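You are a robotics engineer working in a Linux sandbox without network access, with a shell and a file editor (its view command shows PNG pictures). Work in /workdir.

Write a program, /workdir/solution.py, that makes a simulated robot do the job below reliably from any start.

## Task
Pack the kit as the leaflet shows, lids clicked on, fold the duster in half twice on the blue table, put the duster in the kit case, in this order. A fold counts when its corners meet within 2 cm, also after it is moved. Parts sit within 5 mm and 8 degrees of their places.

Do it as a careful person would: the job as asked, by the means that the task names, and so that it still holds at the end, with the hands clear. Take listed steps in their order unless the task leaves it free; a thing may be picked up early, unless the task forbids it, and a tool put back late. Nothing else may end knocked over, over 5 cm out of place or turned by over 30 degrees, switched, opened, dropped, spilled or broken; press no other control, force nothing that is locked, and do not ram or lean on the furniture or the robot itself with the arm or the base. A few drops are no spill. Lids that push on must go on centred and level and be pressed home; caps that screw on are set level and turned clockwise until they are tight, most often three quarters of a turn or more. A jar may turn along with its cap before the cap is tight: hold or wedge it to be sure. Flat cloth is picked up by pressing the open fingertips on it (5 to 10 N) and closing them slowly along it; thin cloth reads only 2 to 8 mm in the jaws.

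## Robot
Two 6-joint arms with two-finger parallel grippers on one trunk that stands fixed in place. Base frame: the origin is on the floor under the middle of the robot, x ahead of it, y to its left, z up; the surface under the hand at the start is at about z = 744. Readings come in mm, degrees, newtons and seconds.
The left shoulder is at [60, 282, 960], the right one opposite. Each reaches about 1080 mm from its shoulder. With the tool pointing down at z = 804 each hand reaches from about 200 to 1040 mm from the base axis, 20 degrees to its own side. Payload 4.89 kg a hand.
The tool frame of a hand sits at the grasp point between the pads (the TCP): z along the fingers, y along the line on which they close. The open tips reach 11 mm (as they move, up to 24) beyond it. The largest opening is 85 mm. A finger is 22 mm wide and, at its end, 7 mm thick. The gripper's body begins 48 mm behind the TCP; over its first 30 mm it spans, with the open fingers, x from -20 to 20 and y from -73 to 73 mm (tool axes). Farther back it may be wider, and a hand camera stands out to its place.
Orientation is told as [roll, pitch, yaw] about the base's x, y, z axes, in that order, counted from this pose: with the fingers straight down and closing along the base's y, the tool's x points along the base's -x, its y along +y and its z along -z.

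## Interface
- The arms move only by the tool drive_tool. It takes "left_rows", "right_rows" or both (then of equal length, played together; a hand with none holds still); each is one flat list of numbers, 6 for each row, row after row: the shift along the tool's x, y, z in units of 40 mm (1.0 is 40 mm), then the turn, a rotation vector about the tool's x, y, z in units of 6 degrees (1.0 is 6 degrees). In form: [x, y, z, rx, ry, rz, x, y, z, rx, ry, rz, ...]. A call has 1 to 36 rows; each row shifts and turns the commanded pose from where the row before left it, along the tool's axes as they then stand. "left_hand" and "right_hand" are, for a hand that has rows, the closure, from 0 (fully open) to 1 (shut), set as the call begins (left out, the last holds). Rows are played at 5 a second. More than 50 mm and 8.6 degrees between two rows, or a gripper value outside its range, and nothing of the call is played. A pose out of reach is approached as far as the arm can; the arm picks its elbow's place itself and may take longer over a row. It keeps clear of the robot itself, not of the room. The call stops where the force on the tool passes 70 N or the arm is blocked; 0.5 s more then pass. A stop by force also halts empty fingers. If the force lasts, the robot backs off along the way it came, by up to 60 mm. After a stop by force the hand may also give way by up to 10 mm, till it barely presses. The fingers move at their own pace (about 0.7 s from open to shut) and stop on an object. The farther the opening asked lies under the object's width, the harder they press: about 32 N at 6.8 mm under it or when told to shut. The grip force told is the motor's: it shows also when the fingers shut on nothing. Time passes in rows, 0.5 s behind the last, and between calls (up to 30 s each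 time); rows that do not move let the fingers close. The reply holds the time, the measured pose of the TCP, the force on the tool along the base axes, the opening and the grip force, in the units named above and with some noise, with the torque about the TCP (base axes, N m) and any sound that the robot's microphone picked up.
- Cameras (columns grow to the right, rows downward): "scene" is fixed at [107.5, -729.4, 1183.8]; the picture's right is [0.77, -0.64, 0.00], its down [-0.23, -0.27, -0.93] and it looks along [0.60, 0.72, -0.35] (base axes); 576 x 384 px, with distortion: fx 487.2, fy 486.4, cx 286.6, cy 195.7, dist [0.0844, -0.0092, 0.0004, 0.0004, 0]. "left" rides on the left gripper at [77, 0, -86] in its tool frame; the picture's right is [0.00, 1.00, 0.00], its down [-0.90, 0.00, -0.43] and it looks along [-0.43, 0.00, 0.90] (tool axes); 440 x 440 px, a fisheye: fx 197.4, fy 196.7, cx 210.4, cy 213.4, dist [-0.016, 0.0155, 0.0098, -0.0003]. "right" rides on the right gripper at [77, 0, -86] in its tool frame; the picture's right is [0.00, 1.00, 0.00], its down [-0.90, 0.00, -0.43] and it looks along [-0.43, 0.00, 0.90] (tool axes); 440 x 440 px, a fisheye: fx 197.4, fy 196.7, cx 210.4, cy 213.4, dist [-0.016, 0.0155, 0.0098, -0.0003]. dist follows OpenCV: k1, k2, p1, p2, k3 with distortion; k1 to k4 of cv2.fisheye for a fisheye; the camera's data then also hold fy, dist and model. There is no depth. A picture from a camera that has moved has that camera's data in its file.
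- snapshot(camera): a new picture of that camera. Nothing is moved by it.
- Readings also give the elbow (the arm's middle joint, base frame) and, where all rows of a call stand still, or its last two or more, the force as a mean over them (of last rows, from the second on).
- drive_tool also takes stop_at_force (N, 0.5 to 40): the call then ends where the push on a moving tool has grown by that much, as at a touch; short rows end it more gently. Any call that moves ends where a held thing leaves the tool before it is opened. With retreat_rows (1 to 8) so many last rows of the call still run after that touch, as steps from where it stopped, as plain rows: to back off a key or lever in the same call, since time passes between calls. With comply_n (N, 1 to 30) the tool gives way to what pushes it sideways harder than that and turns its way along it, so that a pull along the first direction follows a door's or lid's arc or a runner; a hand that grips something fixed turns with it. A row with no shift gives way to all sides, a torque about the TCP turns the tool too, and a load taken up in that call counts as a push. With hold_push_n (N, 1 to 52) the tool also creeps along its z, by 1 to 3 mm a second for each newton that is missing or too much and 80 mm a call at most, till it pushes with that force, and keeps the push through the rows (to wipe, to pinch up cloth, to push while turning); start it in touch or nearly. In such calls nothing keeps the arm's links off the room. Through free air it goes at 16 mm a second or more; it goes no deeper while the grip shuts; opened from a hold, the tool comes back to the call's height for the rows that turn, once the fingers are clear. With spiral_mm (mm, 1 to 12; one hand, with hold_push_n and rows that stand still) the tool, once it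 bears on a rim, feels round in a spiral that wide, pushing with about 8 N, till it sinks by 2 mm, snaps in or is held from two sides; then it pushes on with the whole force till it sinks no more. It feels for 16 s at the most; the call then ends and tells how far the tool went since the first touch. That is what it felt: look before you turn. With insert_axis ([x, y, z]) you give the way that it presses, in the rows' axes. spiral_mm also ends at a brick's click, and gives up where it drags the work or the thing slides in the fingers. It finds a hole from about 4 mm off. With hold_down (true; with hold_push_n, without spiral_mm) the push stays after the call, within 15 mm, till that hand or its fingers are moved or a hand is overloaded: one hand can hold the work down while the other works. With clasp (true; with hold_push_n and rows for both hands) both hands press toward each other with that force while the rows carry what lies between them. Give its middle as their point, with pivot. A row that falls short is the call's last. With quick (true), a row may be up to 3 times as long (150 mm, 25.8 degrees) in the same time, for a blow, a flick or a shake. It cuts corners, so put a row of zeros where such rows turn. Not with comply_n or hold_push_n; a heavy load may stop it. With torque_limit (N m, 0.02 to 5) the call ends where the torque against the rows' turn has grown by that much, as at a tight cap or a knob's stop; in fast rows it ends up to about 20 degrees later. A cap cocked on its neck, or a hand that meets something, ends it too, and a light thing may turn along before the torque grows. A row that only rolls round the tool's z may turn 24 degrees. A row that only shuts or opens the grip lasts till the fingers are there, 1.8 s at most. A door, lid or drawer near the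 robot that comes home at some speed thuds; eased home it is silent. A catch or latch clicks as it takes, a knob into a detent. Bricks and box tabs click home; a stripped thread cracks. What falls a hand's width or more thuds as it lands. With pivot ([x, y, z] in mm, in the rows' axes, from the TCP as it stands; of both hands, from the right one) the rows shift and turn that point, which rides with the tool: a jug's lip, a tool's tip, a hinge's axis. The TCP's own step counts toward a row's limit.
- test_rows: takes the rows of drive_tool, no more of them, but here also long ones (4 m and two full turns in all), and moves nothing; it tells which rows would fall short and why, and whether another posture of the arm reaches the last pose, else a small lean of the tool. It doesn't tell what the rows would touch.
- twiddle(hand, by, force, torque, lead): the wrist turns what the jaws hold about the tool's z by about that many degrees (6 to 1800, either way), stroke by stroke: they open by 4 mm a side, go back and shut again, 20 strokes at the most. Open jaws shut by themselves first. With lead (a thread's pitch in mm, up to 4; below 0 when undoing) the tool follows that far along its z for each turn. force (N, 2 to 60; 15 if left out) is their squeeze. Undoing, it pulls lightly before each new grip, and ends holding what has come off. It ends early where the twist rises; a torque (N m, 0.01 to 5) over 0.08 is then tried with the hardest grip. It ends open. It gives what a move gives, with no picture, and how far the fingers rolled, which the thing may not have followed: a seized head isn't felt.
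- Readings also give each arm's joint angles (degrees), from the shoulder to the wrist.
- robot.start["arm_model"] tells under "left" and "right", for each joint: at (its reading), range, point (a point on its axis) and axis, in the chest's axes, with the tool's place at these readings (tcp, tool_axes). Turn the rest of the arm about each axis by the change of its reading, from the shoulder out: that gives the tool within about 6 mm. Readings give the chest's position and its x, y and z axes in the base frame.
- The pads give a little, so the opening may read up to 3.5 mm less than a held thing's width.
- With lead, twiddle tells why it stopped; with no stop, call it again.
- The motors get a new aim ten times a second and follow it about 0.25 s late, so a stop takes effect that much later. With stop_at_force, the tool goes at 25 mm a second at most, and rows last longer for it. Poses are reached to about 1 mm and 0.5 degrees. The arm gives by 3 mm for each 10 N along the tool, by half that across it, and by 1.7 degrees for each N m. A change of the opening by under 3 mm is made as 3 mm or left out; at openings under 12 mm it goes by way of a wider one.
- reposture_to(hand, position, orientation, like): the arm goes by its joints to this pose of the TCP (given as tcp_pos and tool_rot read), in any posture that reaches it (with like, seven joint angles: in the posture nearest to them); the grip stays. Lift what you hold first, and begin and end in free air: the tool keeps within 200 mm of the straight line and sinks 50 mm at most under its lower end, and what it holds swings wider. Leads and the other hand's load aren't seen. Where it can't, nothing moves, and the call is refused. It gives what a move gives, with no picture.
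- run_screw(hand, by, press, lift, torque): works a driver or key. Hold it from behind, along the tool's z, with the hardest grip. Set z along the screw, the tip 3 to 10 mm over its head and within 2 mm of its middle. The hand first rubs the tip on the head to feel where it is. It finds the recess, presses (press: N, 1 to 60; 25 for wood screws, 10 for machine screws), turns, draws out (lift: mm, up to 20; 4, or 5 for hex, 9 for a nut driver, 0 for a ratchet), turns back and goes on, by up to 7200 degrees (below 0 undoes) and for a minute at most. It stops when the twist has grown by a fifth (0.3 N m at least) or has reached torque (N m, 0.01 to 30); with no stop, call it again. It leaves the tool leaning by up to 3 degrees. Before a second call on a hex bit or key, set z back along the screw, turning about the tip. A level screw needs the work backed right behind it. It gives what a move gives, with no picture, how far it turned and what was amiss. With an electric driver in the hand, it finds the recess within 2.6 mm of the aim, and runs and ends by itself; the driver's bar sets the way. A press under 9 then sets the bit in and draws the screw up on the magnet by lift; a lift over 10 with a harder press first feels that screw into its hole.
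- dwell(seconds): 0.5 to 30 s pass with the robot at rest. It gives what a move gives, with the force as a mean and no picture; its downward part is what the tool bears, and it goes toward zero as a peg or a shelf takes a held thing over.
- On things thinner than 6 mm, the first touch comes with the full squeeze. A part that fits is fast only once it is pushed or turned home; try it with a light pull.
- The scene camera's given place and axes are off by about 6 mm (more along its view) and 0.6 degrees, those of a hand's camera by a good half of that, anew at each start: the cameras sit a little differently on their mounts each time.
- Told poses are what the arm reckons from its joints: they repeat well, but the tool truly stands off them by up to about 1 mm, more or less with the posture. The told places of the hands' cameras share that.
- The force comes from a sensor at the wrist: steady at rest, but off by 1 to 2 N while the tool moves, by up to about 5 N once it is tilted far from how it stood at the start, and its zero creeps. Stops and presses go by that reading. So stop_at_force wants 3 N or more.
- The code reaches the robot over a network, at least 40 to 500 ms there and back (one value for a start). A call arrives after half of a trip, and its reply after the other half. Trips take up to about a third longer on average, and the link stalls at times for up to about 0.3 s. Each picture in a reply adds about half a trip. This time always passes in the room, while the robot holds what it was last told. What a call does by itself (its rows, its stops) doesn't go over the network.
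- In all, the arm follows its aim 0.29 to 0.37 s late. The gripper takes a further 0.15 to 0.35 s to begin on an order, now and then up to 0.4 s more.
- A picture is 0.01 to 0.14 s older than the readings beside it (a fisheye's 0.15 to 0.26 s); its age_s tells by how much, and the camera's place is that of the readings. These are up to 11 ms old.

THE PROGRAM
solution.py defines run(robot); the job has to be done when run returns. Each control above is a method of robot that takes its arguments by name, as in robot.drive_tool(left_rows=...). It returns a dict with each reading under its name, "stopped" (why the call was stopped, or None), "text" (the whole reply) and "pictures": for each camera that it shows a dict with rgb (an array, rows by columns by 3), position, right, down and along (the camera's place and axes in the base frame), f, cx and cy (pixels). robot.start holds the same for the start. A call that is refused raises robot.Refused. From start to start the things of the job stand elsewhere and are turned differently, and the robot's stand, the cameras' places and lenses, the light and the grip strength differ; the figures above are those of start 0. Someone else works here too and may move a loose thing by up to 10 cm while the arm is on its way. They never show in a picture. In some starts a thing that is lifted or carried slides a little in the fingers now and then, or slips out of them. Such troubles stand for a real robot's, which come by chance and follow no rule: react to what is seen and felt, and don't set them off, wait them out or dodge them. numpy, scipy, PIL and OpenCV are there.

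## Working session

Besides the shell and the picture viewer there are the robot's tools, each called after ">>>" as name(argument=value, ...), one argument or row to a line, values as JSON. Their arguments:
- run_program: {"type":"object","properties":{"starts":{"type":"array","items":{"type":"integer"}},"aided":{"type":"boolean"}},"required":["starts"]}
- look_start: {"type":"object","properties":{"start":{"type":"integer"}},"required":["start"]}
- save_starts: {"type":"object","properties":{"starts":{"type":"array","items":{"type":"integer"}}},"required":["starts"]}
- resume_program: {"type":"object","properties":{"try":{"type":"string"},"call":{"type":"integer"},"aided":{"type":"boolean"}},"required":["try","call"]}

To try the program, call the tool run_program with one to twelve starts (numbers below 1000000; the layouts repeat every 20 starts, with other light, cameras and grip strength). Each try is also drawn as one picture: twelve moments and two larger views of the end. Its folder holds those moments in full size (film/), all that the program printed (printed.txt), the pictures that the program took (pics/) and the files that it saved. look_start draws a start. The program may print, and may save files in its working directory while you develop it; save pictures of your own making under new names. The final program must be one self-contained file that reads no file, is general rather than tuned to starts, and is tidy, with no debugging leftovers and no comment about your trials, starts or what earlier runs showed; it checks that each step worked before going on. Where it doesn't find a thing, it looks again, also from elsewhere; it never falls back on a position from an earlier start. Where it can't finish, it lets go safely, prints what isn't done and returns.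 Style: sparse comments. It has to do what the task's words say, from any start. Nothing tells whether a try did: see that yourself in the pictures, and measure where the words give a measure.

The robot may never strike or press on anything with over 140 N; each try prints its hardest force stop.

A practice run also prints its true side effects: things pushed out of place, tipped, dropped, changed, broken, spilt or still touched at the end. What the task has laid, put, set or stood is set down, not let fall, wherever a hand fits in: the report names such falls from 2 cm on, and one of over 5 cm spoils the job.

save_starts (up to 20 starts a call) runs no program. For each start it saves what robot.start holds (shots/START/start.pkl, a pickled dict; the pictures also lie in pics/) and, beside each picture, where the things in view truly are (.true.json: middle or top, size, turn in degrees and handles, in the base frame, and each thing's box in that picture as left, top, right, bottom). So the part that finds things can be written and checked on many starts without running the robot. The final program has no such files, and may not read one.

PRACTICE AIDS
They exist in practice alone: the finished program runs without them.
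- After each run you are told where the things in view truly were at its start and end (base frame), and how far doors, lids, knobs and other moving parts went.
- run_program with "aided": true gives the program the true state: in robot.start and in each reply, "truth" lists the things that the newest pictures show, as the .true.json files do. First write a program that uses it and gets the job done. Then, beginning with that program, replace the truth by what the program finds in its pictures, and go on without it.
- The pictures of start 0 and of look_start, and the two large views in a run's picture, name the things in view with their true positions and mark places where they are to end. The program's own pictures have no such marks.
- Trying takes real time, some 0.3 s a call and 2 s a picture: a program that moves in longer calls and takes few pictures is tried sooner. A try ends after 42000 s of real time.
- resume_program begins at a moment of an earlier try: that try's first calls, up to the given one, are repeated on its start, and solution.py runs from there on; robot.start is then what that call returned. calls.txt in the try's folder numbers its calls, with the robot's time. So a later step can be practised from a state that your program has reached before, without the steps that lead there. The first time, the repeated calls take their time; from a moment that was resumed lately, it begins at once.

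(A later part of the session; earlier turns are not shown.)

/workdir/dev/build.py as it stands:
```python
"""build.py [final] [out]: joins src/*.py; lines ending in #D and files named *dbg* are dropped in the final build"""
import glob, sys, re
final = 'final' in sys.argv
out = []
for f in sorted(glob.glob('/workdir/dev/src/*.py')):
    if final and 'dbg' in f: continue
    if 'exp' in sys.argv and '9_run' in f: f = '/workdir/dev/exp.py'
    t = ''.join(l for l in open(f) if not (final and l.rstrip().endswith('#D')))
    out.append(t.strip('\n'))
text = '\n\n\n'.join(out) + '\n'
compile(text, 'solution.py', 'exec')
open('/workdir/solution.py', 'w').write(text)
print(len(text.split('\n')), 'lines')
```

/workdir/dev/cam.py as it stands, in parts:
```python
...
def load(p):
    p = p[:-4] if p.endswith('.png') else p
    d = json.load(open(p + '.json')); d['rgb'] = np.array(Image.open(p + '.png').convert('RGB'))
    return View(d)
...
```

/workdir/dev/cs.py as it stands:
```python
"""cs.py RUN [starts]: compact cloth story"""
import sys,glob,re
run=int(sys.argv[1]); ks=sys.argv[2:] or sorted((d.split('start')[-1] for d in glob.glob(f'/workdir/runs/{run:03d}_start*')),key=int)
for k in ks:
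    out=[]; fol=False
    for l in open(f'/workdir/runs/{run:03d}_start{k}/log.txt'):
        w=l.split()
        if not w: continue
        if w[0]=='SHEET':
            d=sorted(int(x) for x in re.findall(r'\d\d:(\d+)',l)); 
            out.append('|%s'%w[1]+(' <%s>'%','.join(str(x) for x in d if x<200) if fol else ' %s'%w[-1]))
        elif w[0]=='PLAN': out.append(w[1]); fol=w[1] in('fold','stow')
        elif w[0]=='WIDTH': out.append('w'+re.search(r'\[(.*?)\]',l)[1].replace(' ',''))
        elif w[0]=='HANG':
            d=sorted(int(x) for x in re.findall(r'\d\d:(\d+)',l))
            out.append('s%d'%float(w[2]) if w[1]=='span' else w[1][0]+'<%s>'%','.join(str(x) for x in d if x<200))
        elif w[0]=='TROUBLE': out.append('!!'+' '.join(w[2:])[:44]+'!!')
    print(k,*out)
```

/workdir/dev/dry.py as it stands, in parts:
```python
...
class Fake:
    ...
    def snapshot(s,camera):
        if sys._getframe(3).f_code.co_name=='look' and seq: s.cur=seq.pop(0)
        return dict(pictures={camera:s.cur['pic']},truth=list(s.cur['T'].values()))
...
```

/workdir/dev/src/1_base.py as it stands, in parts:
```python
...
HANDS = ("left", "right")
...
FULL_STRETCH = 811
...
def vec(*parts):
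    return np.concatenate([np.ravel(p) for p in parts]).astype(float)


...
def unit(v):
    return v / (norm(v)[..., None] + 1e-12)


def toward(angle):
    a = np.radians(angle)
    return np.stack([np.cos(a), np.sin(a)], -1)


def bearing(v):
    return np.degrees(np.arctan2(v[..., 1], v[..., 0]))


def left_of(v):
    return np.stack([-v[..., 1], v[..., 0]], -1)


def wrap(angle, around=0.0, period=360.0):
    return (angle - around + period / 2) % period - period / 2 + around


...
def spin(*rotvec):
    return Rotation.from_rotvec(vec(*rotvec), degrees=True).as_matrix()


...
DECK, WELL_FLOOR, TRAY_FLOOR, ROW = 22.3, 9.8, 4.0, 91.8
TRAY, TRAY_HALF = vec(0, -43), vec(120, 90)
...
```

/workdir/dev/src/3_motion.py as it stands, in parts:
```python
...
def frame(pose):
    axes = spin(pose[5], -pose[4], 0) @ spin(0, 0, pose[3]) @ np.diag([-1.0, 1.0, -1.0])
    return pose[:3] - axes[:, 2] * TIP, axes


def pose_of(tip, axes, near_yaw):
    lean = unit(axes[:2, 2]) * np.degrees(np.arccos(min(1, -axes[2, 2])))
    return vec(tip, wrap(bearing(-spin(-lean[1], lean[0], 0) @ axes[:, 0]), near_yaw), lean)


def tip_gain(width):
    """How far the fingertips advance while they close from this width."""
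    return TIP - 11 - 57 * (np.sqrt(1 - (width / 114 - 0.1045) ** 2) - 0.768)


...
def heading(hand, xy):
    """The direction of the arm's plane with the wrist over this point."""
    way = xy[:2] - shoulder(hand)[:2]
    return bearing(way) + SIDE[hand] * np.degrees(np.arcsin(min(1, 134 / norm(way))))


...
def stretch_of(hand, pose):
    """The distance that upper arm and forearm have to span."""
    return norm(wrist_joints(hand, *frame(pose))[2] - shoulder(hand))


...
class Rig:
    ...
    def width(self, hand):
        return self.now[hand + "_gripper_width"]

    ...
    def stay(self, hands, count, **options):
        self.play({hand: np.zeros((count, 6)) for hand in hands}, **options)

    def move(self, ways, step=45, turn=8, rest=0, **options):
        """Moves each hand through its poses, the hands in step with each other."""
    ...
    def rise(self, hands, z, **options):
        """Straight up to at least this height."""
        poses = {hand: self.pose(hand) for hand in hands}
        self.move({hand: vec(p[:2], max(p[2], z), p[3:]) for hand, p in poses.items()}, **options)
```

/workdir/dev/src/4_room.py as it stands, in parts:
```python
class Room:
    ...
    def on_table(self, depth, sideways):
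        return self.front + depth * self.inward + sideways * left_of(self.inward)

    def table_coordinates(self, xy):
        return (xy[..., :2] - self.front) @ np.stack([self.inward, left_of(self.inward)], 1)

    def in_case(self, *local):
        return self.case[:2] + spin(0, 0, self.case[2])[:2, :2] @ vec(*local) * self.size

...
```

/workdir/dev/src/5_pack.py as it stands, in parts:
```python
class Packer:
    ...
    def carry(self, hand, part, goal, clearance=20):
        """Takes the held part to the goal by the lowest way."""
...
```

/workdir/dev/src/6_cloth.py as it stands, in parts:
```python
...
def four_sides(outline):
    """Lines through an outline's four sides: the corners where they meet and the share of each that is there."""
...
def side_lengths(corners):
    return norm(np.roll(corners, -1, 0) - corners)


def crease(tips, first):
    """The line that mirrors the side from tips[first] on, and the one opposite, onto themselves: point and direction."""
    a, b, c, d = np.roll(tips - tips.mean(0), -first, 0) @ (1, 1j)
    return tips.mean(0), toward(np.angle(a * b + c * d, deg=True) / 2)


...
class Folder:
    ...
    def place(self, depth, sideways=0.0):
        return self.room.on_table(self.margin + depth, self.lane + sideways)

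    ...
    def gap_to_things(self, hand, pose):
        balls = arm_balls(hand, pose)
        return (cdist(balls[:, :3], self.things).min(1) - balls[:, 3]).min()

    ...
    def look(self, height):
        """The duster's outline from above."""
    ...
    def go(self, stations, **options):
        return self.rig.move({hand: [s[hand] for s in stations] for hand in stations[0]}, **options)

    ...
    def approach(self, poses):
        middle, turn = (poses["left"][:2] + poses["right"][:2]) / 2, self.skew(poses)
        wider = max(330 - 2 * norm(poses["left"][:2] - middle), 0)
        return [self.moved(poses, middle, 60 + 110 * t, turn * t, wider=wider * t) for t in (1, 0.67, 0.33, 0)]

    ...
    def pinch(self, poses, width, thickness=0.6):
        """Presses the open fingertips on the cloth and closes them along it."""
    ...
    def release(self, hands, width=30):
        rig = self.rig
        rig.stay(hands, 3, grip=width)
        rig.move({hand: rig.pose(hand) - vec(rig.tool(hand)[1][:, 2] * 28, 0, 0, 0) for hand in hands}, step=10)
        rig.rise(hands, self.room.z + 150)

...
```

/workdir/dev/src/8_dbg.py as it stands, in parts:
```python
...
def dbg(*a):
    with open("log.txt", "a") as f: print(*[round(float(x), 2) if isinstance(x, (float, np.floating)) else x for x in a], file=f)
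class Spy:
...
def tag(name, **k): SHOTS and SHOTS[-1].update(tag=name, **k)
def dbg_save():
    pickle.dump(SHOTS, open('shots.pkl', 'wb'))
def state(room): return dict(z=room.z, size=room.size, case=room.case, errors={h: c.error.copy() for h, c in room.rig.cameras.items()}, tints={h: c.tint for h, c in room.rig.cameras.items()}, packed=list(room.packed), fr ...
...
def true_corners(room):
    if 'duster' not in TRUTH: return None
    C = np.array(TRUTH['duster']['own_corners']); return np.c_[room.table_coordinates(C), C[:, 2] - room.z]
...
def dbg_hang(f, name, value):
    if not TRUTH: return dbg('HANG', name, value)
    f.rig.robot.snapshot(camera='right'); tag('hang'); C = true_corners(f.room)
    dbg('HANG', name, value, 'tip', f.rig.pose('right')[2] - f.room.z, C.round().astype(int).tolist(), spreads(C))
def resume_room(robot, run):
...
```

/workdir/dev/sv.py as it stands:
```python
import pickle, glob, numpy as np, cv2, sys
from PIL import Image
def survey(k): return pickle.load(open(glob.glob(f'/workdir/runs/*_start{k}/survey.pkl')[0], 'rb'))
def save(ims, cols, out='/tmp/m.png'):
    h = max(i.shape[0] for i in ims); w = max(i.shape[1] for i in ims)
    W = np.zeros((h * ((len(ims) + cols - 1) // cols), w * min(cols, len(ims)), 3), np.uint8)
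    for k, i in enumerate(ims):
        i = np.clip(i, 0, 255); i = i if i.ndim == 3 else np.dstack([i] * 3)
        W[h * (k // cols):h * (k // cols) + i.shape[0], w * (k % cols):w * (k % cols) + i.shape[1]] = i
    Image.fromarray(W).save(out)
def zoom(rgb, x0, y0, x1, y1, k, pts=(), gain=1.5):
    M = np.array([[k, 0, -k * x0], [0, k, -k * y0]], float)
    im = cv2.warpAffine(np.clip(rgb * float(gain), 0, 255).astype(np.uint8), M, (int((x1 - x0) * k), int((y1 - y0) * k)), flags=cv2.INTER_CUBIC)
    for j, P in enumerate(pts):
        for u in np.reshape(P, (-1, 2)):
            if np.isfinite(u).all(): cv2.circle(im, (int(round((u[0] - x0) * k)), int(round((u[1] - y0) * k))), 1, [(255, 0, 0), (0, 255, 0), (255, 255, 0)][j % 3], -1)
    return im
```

View /tmp/m.png

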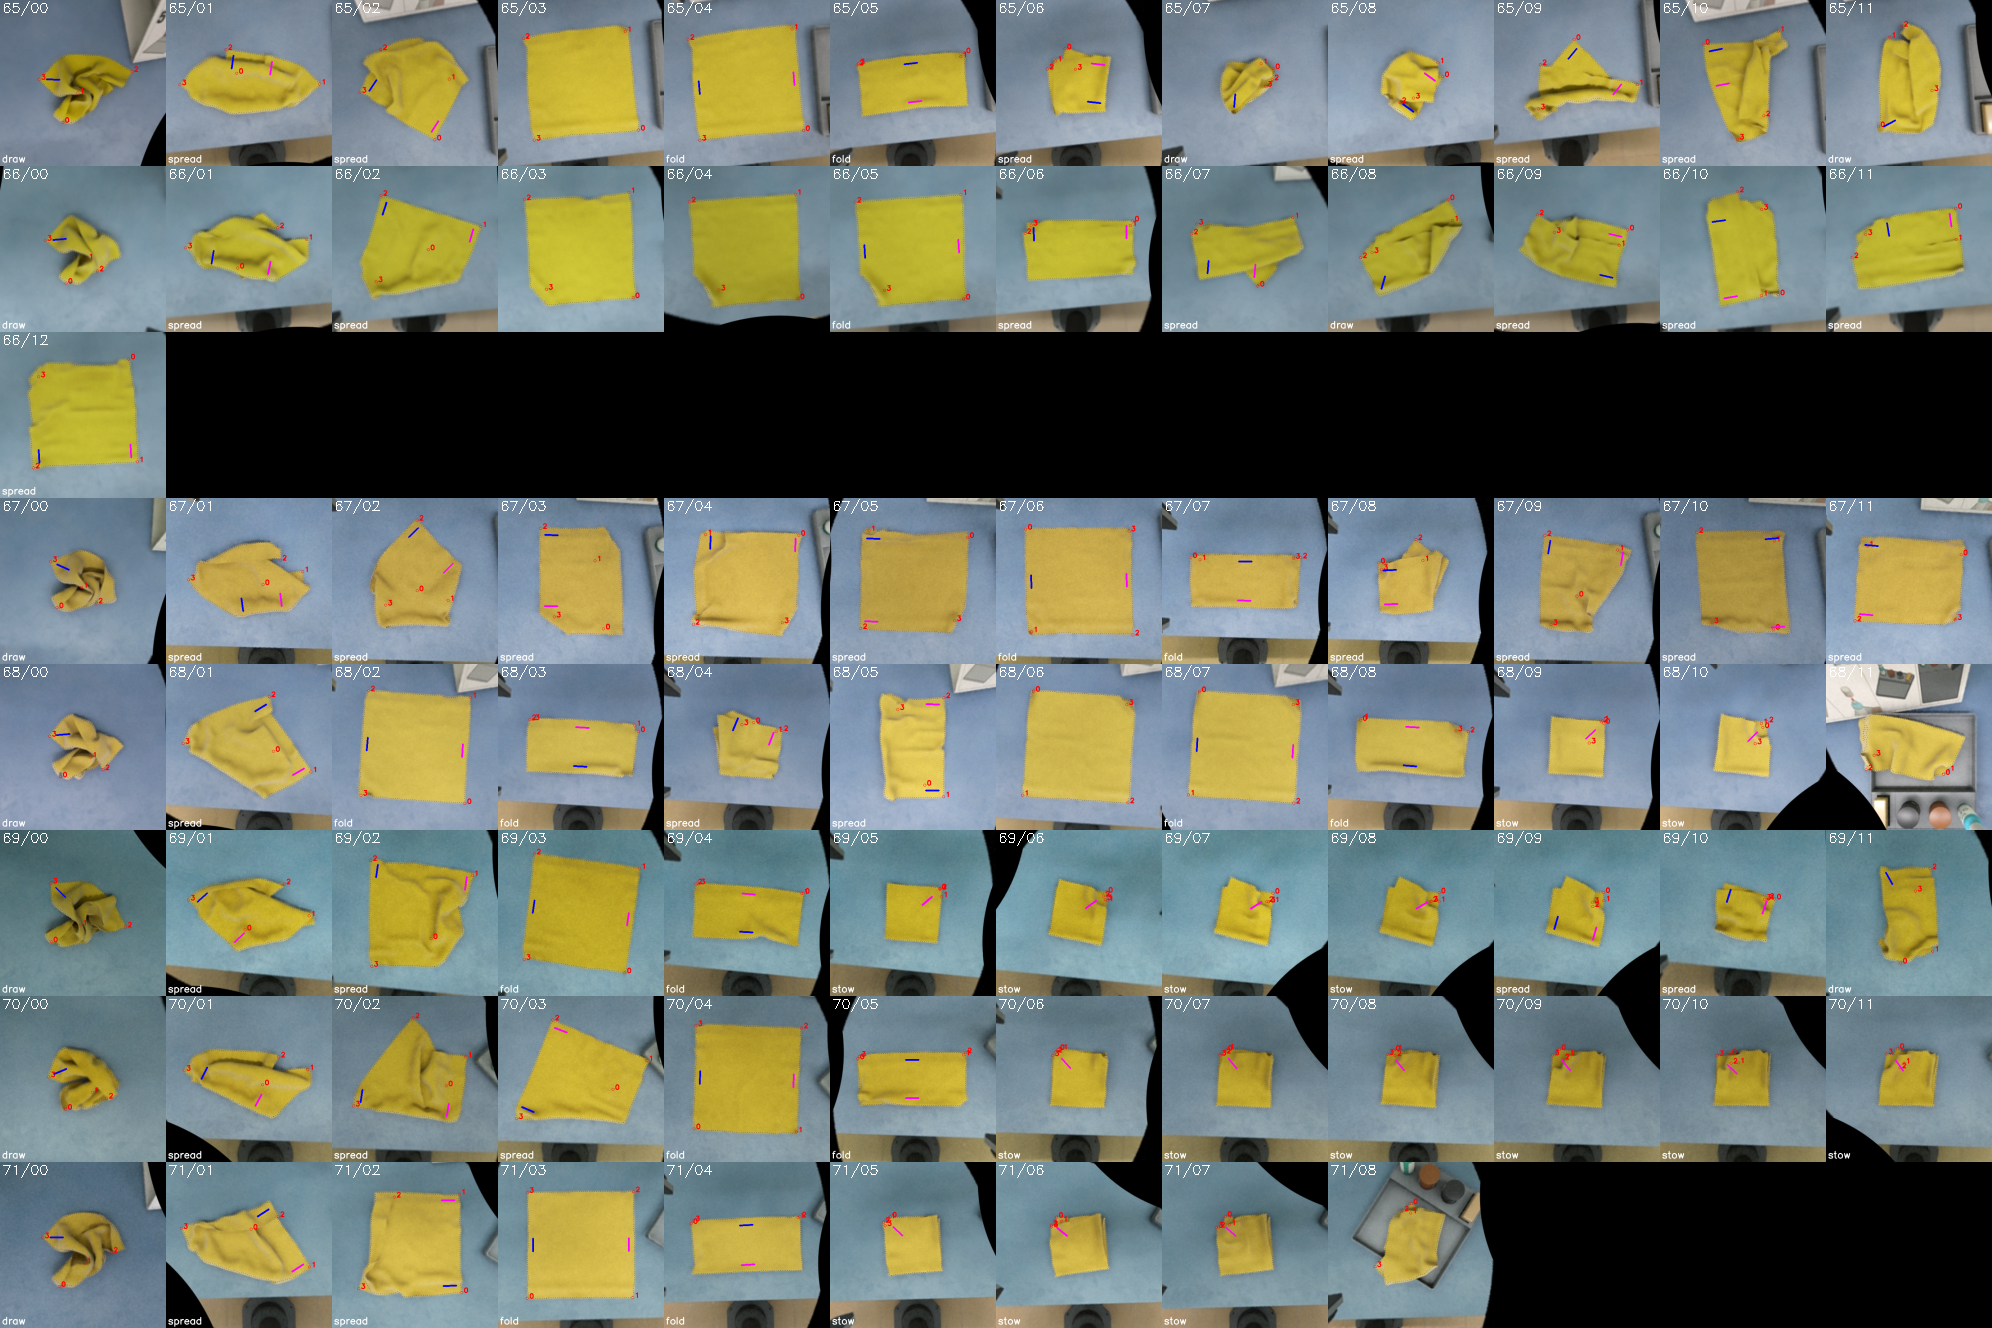

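```bash
cd /workdir && for k in 62 69 70 71 65 67 68; do echo == $k; awk '/^PLAN fold/{if(!n++)print last} /^PLAN (stow|spread|draw)/{if(n)exit} /^SHEET/{last=$0} n&&/^(SHEET|PLAN|HANG hang|WIDTH)/' runs/035_start$k/log.txt | sed 's/array//g; s/  */ /g' | cut -c1-175; done
```

```text
== 62
SHEET 6 True 85779 [[109, 21, 2], [400, 14, 3], [406, 307, 2], [116, 312, 3]] 10:291 20:412 21:293 30:291 31:411 32:290 1.0
PLAN fold [746.73 130.29 732.25 -95.42 -0. -0. ] [ 721.62 -134.31 732.25 84.58 0. 0. ] 145.79
WIDTH [2.3, 2.3] [([ 0.39, 0.55, 12.35, 0.12, 0.29, -0.13]), ([ 0.39, -0.45, 12.65, -0.28, 0.01, 0.1 ])]
HANG hang 121.51 tip 161.55 [[366, 14, 32], [368, 17, 34], [353, 312, 39], [346, 302, 29]] 10:4 20:298 21:295 30:289 31:286 32:15
SHEET 7 True 43801 [[228, 15, 2], [233, 19, 6], [224, 312, 3], [226, 309, 2]] 10:7 20:296 21:293 30:293 31:290 32:3 0.5
PLAN fold [ 687.34 0.94 732.25 -183.16 -16.38 0.9 ] [579.08 6.92 732.25 -3.16 16.38 -0.9 ] 52.51
WIDTH [3.2, 2.9] [([-0.54, 0.51, 15.3 , 0.23, -0.39, 0.15]), ([ 0.08, -0.18, 14.39, 0.13, 0.29, -0.17])]
HANG hang 121.51 tip 162.78 [[365, 236, 32], [375, 243, 45], [352, 242, 42], [356, 234, 31]] 10:18 20:16 21:23 30:9 31:25 32:13
SHEET 8 True 22441 [[229, 243, 2], [222, 245, 8], [210, 249, 2], [225, 238, 2]] 10:9 20:20 21:14 30:6 31:9 32:19 0.26
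== 69
SHEET 3 True 85314 [[103, 30, 10], [395, 18, 4], [407, 312, 2], [112, 313, 2]] 10:292 20:414 21:294 30:282 31:408 32:294 0.99
PLAN fold [809.99 129.97 729.5 -97.62 -0. -0. ] [ 774.98 -131.76 729.5 82.38 0. 0. ] 144.06
WIDTH [2.4, 2.0] [([-0.47, -0.45, 11.9 , -0.08, -0.2 , 0.03]), ([ 0.58, 0.76, 12.8 , -0.08, -0.1 , 0.01])]
HANG hang 121.12 tip 160.44 [[372, 22, 27], [380, 22, 34], [368, 317, 34], [358, 307, 28]] 10:10 20:295 21:294 30:285 31:285 32:15
SHEET 4 True 42452 [[234, 17, 2], [232, 21, 9], [231, 316, 2], [231, 308, 3]] 10:8 20:299 21:295 30:291 31:287 32:8 0.5
PLAN fold [648.51 9.02 729.5 -3.9 16.62 -1.13] [754.12 1.82 729.5 176.1 -16.62 1.13] 56.58
WIDTH [4.4, 4.1] [([-0.18, -0.01, 14.7 , 0.03, -0.25, 0.22]), ([-0.29, -0.06, 16.39, -0.26, 0.39, 0.44])]
HANG hang 121.12 tip 162.61 [[361, 88, 26], [354, 86, 44], [376, 89, 34], [374, 90, 34]] 10:19 20:17 21:25 30:15 31:23 32:2
SHEET 5 True 22626 [[235, 93, 7], [214, 86, 2], [236, 91, 10], [234, 92, 8]] 10:23 20:3 21:23 30:1 31:22 32:2 0.26
== 70
SHEET 4 True 84498 [[111, 279, 3], [112, -5, 14], [402, -10, 0], [397, 284, 0]] 10:284 20:409 21:289 30:286 31:406 32:294 0.98
PLAN fold [803.86 133.05 737.97 -91.99 -0. -0. ] [ 794.81 -126.86 737.97 -91.99 0. 0. ] 114.04
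WIDTH [3.2, 2.4] [([ 0.56, -0.53, 10.23, -0.2 , 0.28, -0.41]), ([-0.13, 0.35, 11.53, 0.2 , -0.29, 0.21])]
HANG hang 120.47 tip 160.75 [[367, 284, 46], [334, 8, 32], [363, -12, 31], [371, 277, 45]] 10:278 20:296 21:35 30:7 31:272 32:289
SHEET 5 True 42517 [[206, 288, 0], [227, -6, 0], [234, -11, 1], [213, 284, 1]] 10:294 20:299 21:7 30:8 31:290 32:295 0.5
PLAN fold [ 754.39 4.12 737.97 -179.9 -16.61 -0.03] [648.01 3.93 737.97 0.1 16.61 0.03] 53.32
WIDTH [4.9, 5.7] [([ 0.7 , -0.46, 14.22, 0.04, 0.31, -0.3 ]), ([ 0.72, -0.24, 13.35, -0.49, -0.01, -0.04])]
HANG hang 120.47 tip 161.91 [[355, 188, 23], [355, 179, 25], [368, 192, 30], [357, 198, 34]] 10:9 20:15 21:19 30:15 31:21 32:12
SHEET 6 True 22841 [[234, 190, 0], [235, 182, 1], [226, 196, 2], [216, 205, 0]] 10:9 20:9 21:17 30:22 31:30 32:13 0.28
== 71
SHEET 3 True 86352 [[65, 243, 5], [58, -50, 2], [352, -61, 3], [358, 234, 2]] 10:293 20:417 21:294 30:294 31:413 32:295 0.99
PLAN fold [757.78 169.77 747.22 -89.68 0. -0. ] [759.26 -96.1 747.22 90.32 -0. 0. ] 145.87
WIDTH [2.3, 2.3] [([-0.28, -0.87, 10.68, 0.08, 0. , 0. ]), ([-0.43, -0.14, 11.08, 0.28, -0.4 , -0.1 ])]
HANG hang 121.97 tip 161.69 [[333, 240, 32], [355, -51, 30], [370, -56, 35], [367, 240, 33]] 10:291 20:298 21:16 30:34 31:291 32:296
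SHEET 4 True 44262 [[220, 248, 1], [227, -49, 1], [229, -54, 5], [227, 242, 3]] 10:297 20:302 21:6 30:9 31:291 32:296 0.51
PLAN fold [ 760.04 42.88 747.22 -177.56 -16.18 -0.69] [649.62 38.18 747.22 2.44 16.18 0.69] 53.15
WIDTH [3.5, 3.1] [([ 0.23, -0.76, 17.68, -0.01, -0.2 , -0.2 ]), ([ 0.18, -0.15, 13.76, -0.15, 0.12, -0.14])]
HANG hang 121.97 tip 161.33 [[354, 160, 22], [373, 164, 32], [373, 180, 45], [342, 173, 42]] 10:21 20:35 21:20 30:26 31:34 32:32
SHEET 5 True 23584 [[231, 159, 3], [228, 163, 4], [217, 178, 7], [208, 173, 1]] 10:5 20:24 21:19 30:27 31:23 32:11 0.27
== 65
SHEET 4 True 84524 [[78, -155, 2], [362, -154, 22], [365, 136, 2], [83, 134, 3]] 10:284 20:408 21:291 30:289 31:401 32:281 0.97
PLAN fold [704.44 124.09 731.98 -84.61 0. -0. ] [ 729.24 -138.92 731.98 95.39 -0. 0. ] 144.17
WIDTH [2.8, 2.8] [([-0.16, -0.22, 12.53, -0.29, 0.21, -0.08]), ([-0.01, 0.01, 12.83, 0.01, 0.08, 0.21])]
HANG hang 120.59 tip 160.65 [[354, -148, 29], [383, -136, 44], [367, 149, 36], [356, 146, 29]] 10:35 20:297 21:285 30:294 31:283 32:12
SHEET 5 True 42950 [[231, -151, 2], [221, -141, 24], [230, 148, 4], [232, 145, 2]] 10:26 20:298 21:289 30:295 31:286 32:4 0.51
PLAN fold [ 706.23 2.78 731.98 -173.59 -16.43 -1.85] [599.81 -9.17 731.98 6.41 16.43 1.85] 59.66
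WIDTH [2.1, 3.7] [([-0.14, -0.16, 16.16, 0.15, -0.11, -0.45]), ([-0.55, 0.11, 15.24, -0.15, 0. , -0.34])]
HANG hang 120.59 tip 161.05 [[373, -4, 2], [385, 50, 30], [365, 72, 40], [321, 19, 2]] 10:62 20:84 21:30 30:56 31:76 32:78
SHEET 6 True 24616 [[269, 25, 2], [239, 55, 19], [219, 80, 5], [210, 2, 2]] 10:46 20:74 21:34 30:63 31:61 32:78 0.28
== 67
SHEET 6 True 85665 [[355, 206, 6], [70, 182, 15], [69, -100, 1], [358, -81, 13]] 10:285 20:418 21:282 30:287 31:389 32:289 0.99
PLAN fold [694.41 141.77 729.92 -89.32 0. -0. ] [ 697.56 -123.2 729.92 90.68 -0. 0. ] 144.99
WIDTH [2.6, 2.6] [([ 0.54, 0.17, 11.98, 0.12, 0.1 , 0.1 ]), ([-0.1 , 0.06, 12.88, 0.22, -0.1 , -0.1 ])]
HANG hang 121.47 tip 162.14 [[344, 197, 45], [338, 177, 40], [362, -108, 31], [376, -86, 37]] 10:21 20:305 21:285 30:285 31:265 32:25
SHEET 7 True 43421 [[220, 198, 5], [215, 172, 1], [227, -107, 4], [226, -87, 15]] 10:26 20:306 21:280 30:286 31:260 32:22 0.5
PLAN fold [ 694.02 1.83 729.92 -181.2 -16.41 0.34] [585.72 4.09 729.92 -1.2 16.41 -0.34] 53.71
WIDTH [9.6, 4.5] [([-0.65, -0.73, 15.01, -0.27, -0.19, -0.11]), ([-0.26, -0.22, 15.66, -0.32, -0.22, -0.18])]
HANG hang 121.47 tip 161.37 [[361, 104, 33], [310, -4, 1], [363, -8, 1], [364, 121, 59]] 10:124 20:116 21:53 30:31 31:148 32:141
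SHEET 8 True 27706 [[216, 124, 6], [226, 2, 1], [284, 22, 1], [198, 116, 13]] 10:123 20:122 21:61 30:20 31:118 32:127 0.32
== 68
SHEET 2 True 85890 [[109, -72, 1], [404, -68, 4], [404, 215, 1], [113, 218, 13]] 10:295 20:412 21:283 30:290 31:408 32:291 1.0
PLAN fold [790.76 133.35 733.73 -93.94 -0. -0. ] [ 772.53 -131.33 733.73 86.06 0. 0. ] 145.31
WIDTH [2.4, 2.4] [([ 0.17, -0.58, 10.57, -0.26, 0.08, -0.31]), ([ 0.49, -0.46, 12.27, -0.26, 0.28, -0.22])]
HANG hang 121.67 tip 162.3 [[357, -87, 42], [366, -74, 32], [375, 217, 35], [362, 202, 30]] 10:19 20:304 21:290 30:289 31:275 32:20
SHEET 3 True 43830 [[216, -87, 1], [233, -75, 5], [230, 216, 2], [230, 207, 1]] 10:20 20:303 21:291 30:294 31:282 32:9 0.51
PLAN fold [634.21 2.37 733.73 -3.21 16.36 -0.92] [742.66 -3.71 733.73 176.79 -16.36 0.92] 56.05
WIDTH [3.5, 1.6] [([ 1.63, -0.03, 13.67, -0.08, 0.02, 0.07]), ([ 0.16, 0.08, 14.26, -0.02, 0.09, 0.2 ])]
HANG hang 121.67 tip 161.52 [[345, 76, 8], [335, 19, 35], [364, 6, 41], [344, 110, 1]] 10:64 20:79 21:31 30:34 31:98 32:113
SHEET 4 True 27228 [[229, 67, 14], [208, 3, 1], [213, -12, 1], [221, 99, 1]] 10:68 20:82 21:16 30:35 31:96 32:112 0.31
```

```bash
cd /workdir/dev && python3 - <<'E'
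import cv2
from sv import save
ims=[]
for k,n in ((62,7),(62,8),(69,4),(69,5),(70,5),(70,6),(71,4),(71,5),(65,5),(65,6),(68,3),(68,4)):
    im=cv2.imread(f'/workdir/runs/035_start{k}/top{n:02d}.png')[100:360,60:400,::-1]
    im=cv2.resize(im,None,fx=1.4,fy=1.4); cv2.putText(im,f'{k}/{n}',(2,14),0,.5,(255,255,255)); ims.append(im)
save(ims,4)
E
```

```text
(no output)
```

View /tmp/m.png

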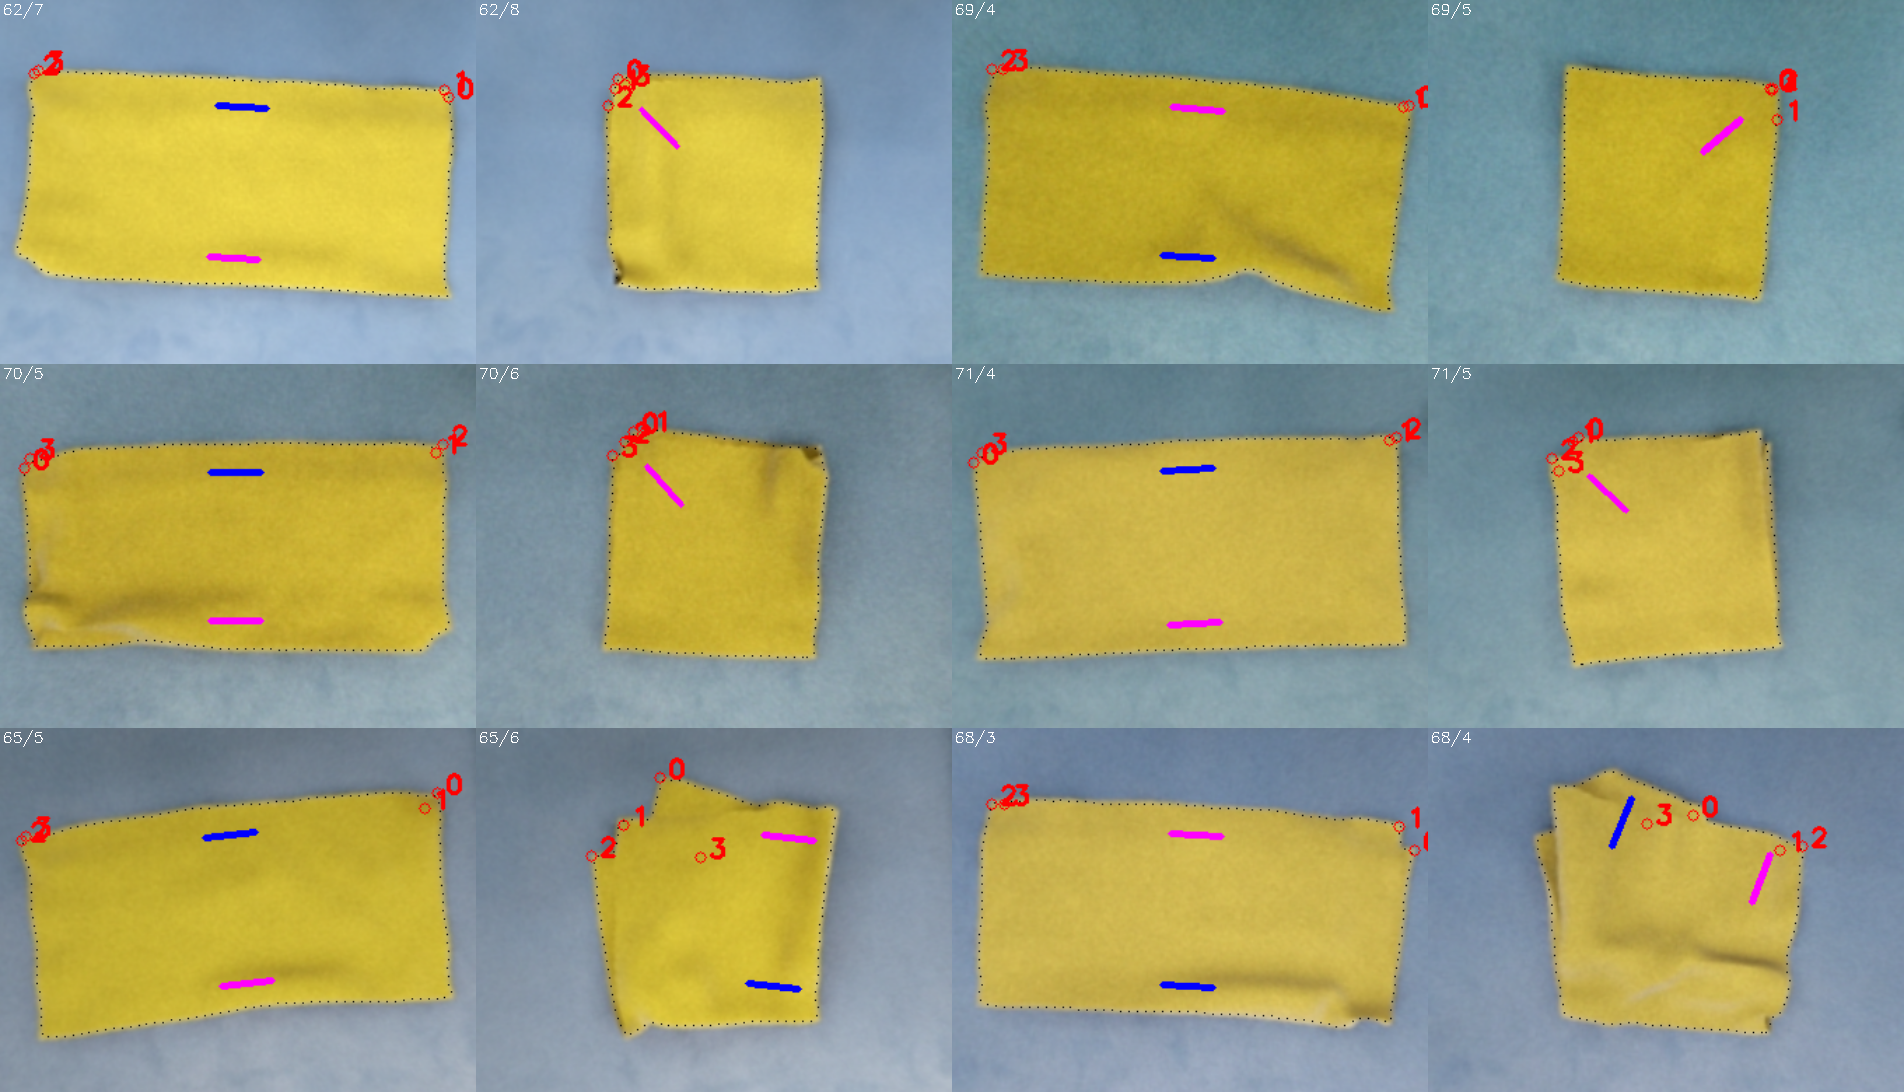

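```bash
cd /workdir
python3 - <<'E'
import json,glob,numpy as np
for k in range(20):
    T={}
    for f in glob.glob(f'shots/{k}/pics/*.true.json'):
        d=json.load(open(f)); d=d if isinstance(d,list) else d.get('things',d)
        for t in d: T[t['name']+('_top' if 'top' in t else '')]=t
    t=T['blue table_top']; a=np.radians((t['yaw']+45)%90-45); n=np.array([np.cos(a),np.sin(a)]); f=np.array(t['top'][:2])-n*t['size'][1]/2
    x0=f[0]+f[1]*np.tan(a); c=T['kit case']
    print(k,'edge x at y=0: %.0f'%x0,'ang %.0f'%np.degrees(a),'size',np.round(t['size']),'y range %.0f %.0f'%(f[1]-t['size'][0]/2,f[1]+t['size'][0]/2),'case',np.round(c['centre'][:2]),round(c['yaw']),'s %.2f'%(c['size'][0]/248))
import pickle
s=pickle.load(open('shots/1/start.pkl','rb')); print(s['arm_model']['right'])
E
grep -m3 -B2 -A1 "did not get" runs/035_start81/log.txt | cut -c1-330; cd dev; python3 - <<'E'
import cv2,glob
from sv import save
save([cv2.imread(f)[...,::-1] for f in sorted(glob.glob('/workdir/runs/035_start81/film/*'))[-2:]],2)
E
```

```text
0 edge x at y=0: 425 ang 3 size [1290.  710.] y range -666 624 case [ 675. -247.] -24 s 1.00
1 edge x at y=0: 233 ang -3 size [1290.  710.] y range -563 727 case [ 505. -304.] -7 s 1.14
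2 edge x at y=0: 481 ang -4 size [1290.  710.] y range -795 495 case [ 712. -408.] 97 s 1.05
3 edge x at y=0: 320 ang 4 size [1290.  710.] y range -730 560 case [ 630. -339.] 95 s 1.10
4 edge x at y=0: 556 ang 6 size [1290.  710.] y range -720 570 case [ 803. -214.] -158 s 1.10
5 edge x at y=0: 495 ang 6 size [1290.  710.] y range -663 627 case [ 730. -323.] 95 s 1.06
6 edge x at y=0: 445 ang 5 size [1290.  710.] y range -721 569 case [ 736. -411.] -15 s 1.08
7 edge x at y=0: 486 ang -2 size [1290.  710.] y range -692 598 case [ 747. -373.] -81 s 1.12
8 edge x at y=0: 531 ang -4 size [1290.  710.] y range -702 588 case [ 808. -438.] 91 s 1.09
9 edge x at y=0: 542 ang -6 size [1290.  710.] y range -786 504 case [ 749. -574.] -57 s 1.04
10 edge x at y=0: 548 ang -2 size [1290.  710.] y range -773 517 case [ 776. -389.] -47 s 1.08
11 edge x at y=0: 556 ang 2 size [1290.  710.] y range -707 583 case [ 828. -319.] -122 s 1.02
12 edge x at y=0: 523 ang 6 size [1290.  710.] y range -549 741 case [756. -90.] -144 s 1.02
13 edge x at y=0: 413 ang 3 size [1290.  710.] y range -579 711 case [ 697. -186.] -16 s 1.03
14 edge x at y=0: 411 ang 1 size [1290.  710.] y range -784 506 case [ 701. -441.] 106 s 1.07
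15 edge x at y=0: 383 ang -6 size [1290.  710.] y range -790 500 case [ 539. -520.] -109 s 1.16
16 edge x at y=0: 385 ang 4 size [1290.  710.] y range -661 629 case [ 657. -190.] 9 s 1.06
17 edge x at y=0: 524 ang 5 size [1290.  710.] y range -643 647 case [ 768. -219.] 99 s 1.10
18 edge x at y=0: 526 ang 3 size [1290.  710.] y range -629 661 case [ 776. -159.] 126 s 1.07
19 edge x at y=0: 461 ang 2 size [1290.  710.] y range -775 515 case [ 756. -327.] 78 s 1.04
{'at': [5.49, 20.53, 0.0, 80.12, 100.58, 90.01, 5.47], 'range': [[-170.0, 170.0], [-95.0, 112.0], [0.0, 0.0], [2.0, 164.0], [-66.0, 273.0], [-170.0, 170.0], [-175.0, 175.0]], 'point': [[60.0, -420.0, 0.0], [46.8, -282.6, 0.0], [46.8, -282.6, 0.0], [207.7, -398.8, 398.0], [591.2, -361.9, 325.6], [579.0, -235.5, 325.6], [678.4, -225.9, 225.5]], 'axis': [[0.0, 0.0, 1.0], [-0.0957, 0.9954, 0.0], [0.0, 0.0, 0.0], [-0.0957, 0.9954, 0.0], [0.0957, -0.9954, 0.0], [-0.9954, -0.0957, 0.0012], [-0.0012, -0.0003, -1.0]], 'slides': [False, False, False, False, False, False, False], 'tcp': [678.3, -226.0, 83.5], 'tool_axes': [[-1.0, -0.0005, 0.0012], [-0.0005, 1.0, -0.0003], [-0.0012, -0.0003, -1.0]]}
PICK left bottle [-2.34  0.51] 0.81 0.43
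    237.8 stop_at_f=6.00 l [280.5, 344.0, 841.2] [0.1, -0.1, 16.3] F[0.7, 0.1, 0.1] w57.4 left hand out of reach, approached as far as the arm can: row 8 (row 8: the arm would meet the robot's body; s
TROUBLE bottle a hand did not get where it was sent
    239.1 l [280.9, 344.3, 966.0] [0.0, -0.3, 16.3] F[1.1, 0.0, -0.6] w57.4 r [426.9, -639.3, 1075.0] [0.1, -0.1, -0.1] F[0.4, 0.8, -0.1] w0.0
--
PICK left bottle [-0.23  0.22] 0.83 0.56
    264.8 stop_at_f=6.00 l [280.1, 344.1, 842.9] [-0.3, 0.0, 16.5] F[0.7, -0.2, 0.3] w57.4 left hand out of reach, approached as far as the arm can: row 8 (row 8: the arm would meet the robot's body; s
TROUBLE bottle a hand did not get where it was sent
    266.1 l [280.3, 343.9, 965.7] [-0.3, -0.1, 16.5] F[0.3, 0.1, -0.3] w57.4 r [432.9, -639.9, 1074.8] [0.0, -0.2, 0.4] F[0.2, 0.6, 0.5] w85.2
--
PICK left bottle [-0.52  0.39] 0.79 0.5
    291.5 stop_at_f=6.00 l [279.9, 344.4, 843.1] [-0.3, 0.1, 16.4] F[0.9, -0.2, 0.0] w57.4 left hand out of reach, approached as far as the arm can: row 8 (row 8: the arm would meet the robot's body; s
TROUBLE bottle a hand did not get where it was sent
    292.8 l [279.5, 343.2, 966.4] [0.2, -0.2, 16.5] F[0.1, -0.5, -0.6] w57.4 r [428.5, -639.9, 1078.1] [-0.1, 0.0, -0.1] F[0.3, 0.4, -0.1] w85.2
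```

View /tmp/m.png

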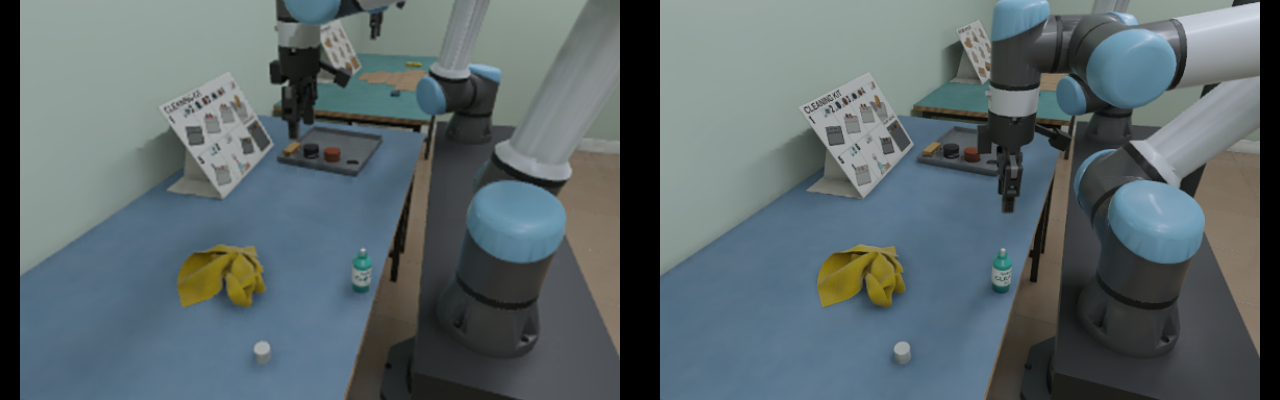

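```bash
cd /workdir && cp -r dev/src dev/src_035
cat > dev/exp.py <<'E'
OVERHANG, BITE = 38, 30
def under(xy, z, ahead, width, tilt=45):
    """The pose whose lower fingertip is at this place, with the fingers leaning ahead."""
    cos, sin = toward(tilt)
    tip = vec(xy, z) + vec(sin * ahead, -cos) * tip_gain(width) + vec(cos * ahead, sin) * width / 2
    return vec(tip, bearing(ahead) + 90, tilt * ahead)

class F(Folder):
    def peek(self, name):
        self.rig.robot.snapshot(camera='left'); tag('peek', label=name, room=state(self.room)); dbg_hang(self, name, 0); tag('own', label=name, room=state(self.room))
    def moved(self, poses, xy, height, turn=0.0, tilt=0.0, wider=0.0):
        middle = np.mean([p[:2] for p in poses.values()], 0)
        swing = spin(tilt * self.room.inward, 0) @ spin(0, 0, turn)
        arms = {hand: spin(0, 0, turn)[:2, :2] @ (p[:2] - middle) for hand, p in poses.items()}
        return {hand: pose_of(vec(xy + arms[hand] + unit(arms[hand]) * wider / 2, self.room.z + height),
                              swing @ frame(p)[1], p[3] + turn) for hand, p in poses.items()}
    def fold1(self, corners):
        room = self.room
        mids = (corners + np.roll(corners, -1, 0)) / 2
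        i = abs((mids[:2] - mids[2:]) @ room.inward).argmin()
        middle, along = crease(corners, i)
        line = wrap(bearing(along), self.across, 180); along = toward(line)
        reach = np.sort((mids[[i, i + 2]] - middle) @ along) + vec(14, -14)
        poses = {h: vec(middle + r * along, room.z, line, 0, 0) for h, r in zip(HANDS, reach[::-1])}
        self.go(self.approach(poses), grip=50)
        poses = self.pinch(poses, 50)
        hang, turn = self.length / 2 - 25, bearing(room.inward) - line
        at = lambda s: room.on_table(self.length / 2 - OVERHANG, self.strip + s)
        self.carry([self.moved(poses, middle, hang + 40)], step=20)
        self.carry([self.moved(poses, middle + (at(200) - middle) * t, hang + 40, turn * t, 20 * t) for t in np.linspace(0.125, 1, 8)], step=25, turn=6, rest=5)
        dbg_hang(self, "hang", hang)
        self.carry([self.moved(poses, at(s), height, turn, lean) for s, height, lean in (
            (198, hang + 12, 20), (90, hang - 25, 35), (0, 40, 35), (-35, 18, 35), (-55, 14, 35))], step=12)
        self.release(HANDS, 20)
        self.middle = at(0)
    def clasp(self, hand, edge, ahead):
        rig, z = self.rig, self.room.z
        rig.move({hand: under(edge - 20 * ahead, z + 80, ahead, 64)}, grip=64)
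        rig.move({hand: [under(edge + d * ahead, z + h, ahead, 64) for d, h in ((-20, -26), (12, -26))]}, step=15)
        self.peek('under')
        rig.move({hand: under(edge + (BITE - 2) * ahead, z + 4, ahead, 64)}, step=6)
        self.peek('lifted')
        for w in (50, 36, 24, 12, 0):
            rig.move({hand: under(edge + (BITE - 2) * ahead, z + 4, ahead, w)}, step=5, grip=w)
        rig.stay([hand], 1, grip=0)
        dbg('WIDTH', [rig.width(hand)]); self.peek('shut')
    def unclasp(self, hand, xy, z, ahead, tilt=45):
        for w in (14, 28, 40):
            self.rig.move({hand: under(xy, z, ahead, w, tilt)}, step=5, grip=w)
        self.rig.move({hand: [under(xy - 42 * ahead, z + 10 + (45 - tilt), ahead, 40, tilt)]}, step=7)
        self.rig.rise([hand], self.room.z + 150)
    def fold2(self):
        room, rig, hand = self.room, self.rig, 'right'; a = room.inward
        C = true_corners(room); C = C[np.argsort(C[:, 0])]; s = C[:2, 1].mean() - 62; d0 = C[:2, 0].mean()
        a0 = unit((C[2:, :2].mean(0) - C[:2, :2].mean(0)) @ np.stack([a, left_of(a)]))
        rig.move({'left': vec(room.on_table(60, s + 270), room.z + 90, bearing(a) - 90, -25 * left_of(a))}, grip=85)
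        self.clasp(hand, room.on_table(d0, s), a0)
        P = lambda d, h, tilt, ds=0: under(room.on_table(d, s + ds), room.z + h, a, 0, tilt)
        rig.move({hand: [P(-15, 60, 35), P(-20, 150, 10), P(-30, 290, 0)]}, step=20, rest=4)
        self.peek('up')
        rig.move({hand: [P(-30, 170, 0)]}, step=20)
        self.peek('down')
        rig.move({hand: [P(40, 170, -5), P(120, 140, -15), P(180, 90, -15), P(196, 72, -15)]}, step=15, rest=1)
        self.peek('drawn')
        C = true_corners(room); C = C[np.argsort(C[:, 2])]; end = C[:2, 0].mean(); ds = C[:2, 1].mean() - 62 - s
        mid = end + self.length / 2; r = self.length / 2 - BITE - 6
        rig.move({hand: [P(mid + r * np.cos(t), 6 + r * np.sin(t), tilt, ds * k) for t, tilt, k in zip(np.radians([60, 90, 120, 145]), (-5, 15, 35, 45), (.2, .5, .8, 1))]}, step=12, rest=1)
        self.peek('over')
        rig.move({hand: [P(end + BITE + 4, 35, 45, ds), P(end + BITE - 2, 12, 45, ds)]}, step=8, rest=1)
        self.peek('laid')
        self.unclasp(hand, room.on_table(end + BITE - 2, s + ds), room.z + 12, a)
        self.peek('free')
        self.middle = room.on_table(35, s)
    def stow2(self):
        room, rig, hand = self.room, self.rig, 'right'
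        C = true_corners(room); corner = room.on_table(*C[:, :2].mean(0)); a = toward(bearing(room.inward) - 40)
        rig.move({'left': vec(room.on_table(120, C[:, 1].mean() + 300), room.z + 90, bearing(room.inward) - 90, -25 * left_of(room.inward))}, grip=85)
        self.clasp(hand, corner - 3 * left_of(room.inward), a)
        rig.move({hand: [under(corner + d * a, room.z + h, a, 0, t) for d, h, t in ((20, 50, 35), (30, 130, 10), (60, 230, 0), (60, 320, 0))]}, step=20, rest=3)
        self.peek('up')
        tray = room.in_case(TRAY); hang = 0.707 * self.length - BITE; opts = []
        for way, tilt in itertools.product((45, 135, 225, 315), (30, 20, 10)):
            a = toward(room.case[2] + way + 5); end = under(tray - (hang / 2 - BITE / 2) * a, room.z + TRAY_FLOOR + 20, a, 0, tilt)
            end[3] = wrap(end[3], heading(hand, tray))
            opts.append((min(self.gap_to_things(hand, end + vec(0, 0, 15, 0, 0, 0)), 15) + tilt / 3 - max(stretch_of(hand, end), FULL_STRETCH) - max(abs(end[3] - heading(hand, tray)), 150), tilt, end[3], a))
        _, tilt, yaw, a = max(opts, key=lambda o: o[0]); xy = tray - (hang / 2 - BITE / 2) * a
        global under; old = under
        def under(*k): p = old(*k); p[3] = yaw; return p
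        way = [under(xy + d * a, room.z + TRAY_FLOOR + h, a, 0, t) for d, h, t in ((hang + 5, 320, 0), (hang + 5, hang + 5, 0), (hang - 50, hang - 25, tilt / 2), (50, 85, tilt), (15, 45, tilt), (4, 20, tilt))]
        rig.move({hand: way[0]}, step=25, turn=6, rest=4)
        rig.move({hand: way[1:]}, step=12)
        self.peek('laid')
        self.unclasp(hand, xy + 4 * a, room.z + TRAY_FLOOR + 20, a, tilt)
        self.middle = tray

def run(robot):
    robot = Spy(robot)
    try:
        room = resume_room(robot, 35); f = F(room); rig = room.rig; f.middle = f.place(170)
        f.strip = max(f.lane, room.table_coordinates(vec(room.front[0], 110))[1])
        corners = four_sides(f.look(240).outline)[0]; f.length = side_lengths(corners).mean()
        f.fold1(corners); f.look(180); f.fold2(); f.look(180); f.stow2(); f.look(180)
    except Trouble as t:
        dbg('TROUBLE', t)
    finally:
        dbg_save()
E
python3 - <<'E'
t=open('/workdir/dev/exp.py').read()
t=t.replace("        global under; old = under\n","        old = under\n").replace("    def stow2(self):\n","    def stow2(self):\n        global under\n")
open('/workdir/dev/exp.py','w').write(t)
E
python3 dev/build.py exp && python3 dev/dry.py 35 71 3 4 5 8 2>&1 | tail; cat dev/callat.py; for a in "71 SHEET.3" "69 SHEET.3" "63 SHEET.4" "62 SHEET.6"; do python3 dev/callat.py 35 $a | cut -c1-100; done
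```

```text
1587 lines
125
    906.6 left_hand=
"""callat.py RUN K pattern: number of the call before each matching log line"""
import sys,re
d='/workdir/runs/%03d_start%s/'%(int(sys.argv[1]),sys.argv[2]); n=0
for l in open(d+'log.txt'):
    if re.match(r'    \d|  #',l): n+=1
    elif re.search(sys.argv[3],l): print(n,l[:70].strip())
268 SHEET 3 True 86352 [[65, 243, 5], [58, -50, 2], [352, -61, 3], [358, 2
292 SHEET 3 True 85314 [[103, 30, 10], [395, 18, 4], [407, 312, 2], [112,
237 SHEET 4 True 85891 [[398, -84, 2], [401, 211, 3], [110, 210, 3], [105,
273 SHEET 6 True 85779 [[109, 21, 2], [400, 14, 3], [406, 307, 2], [116, 3
```

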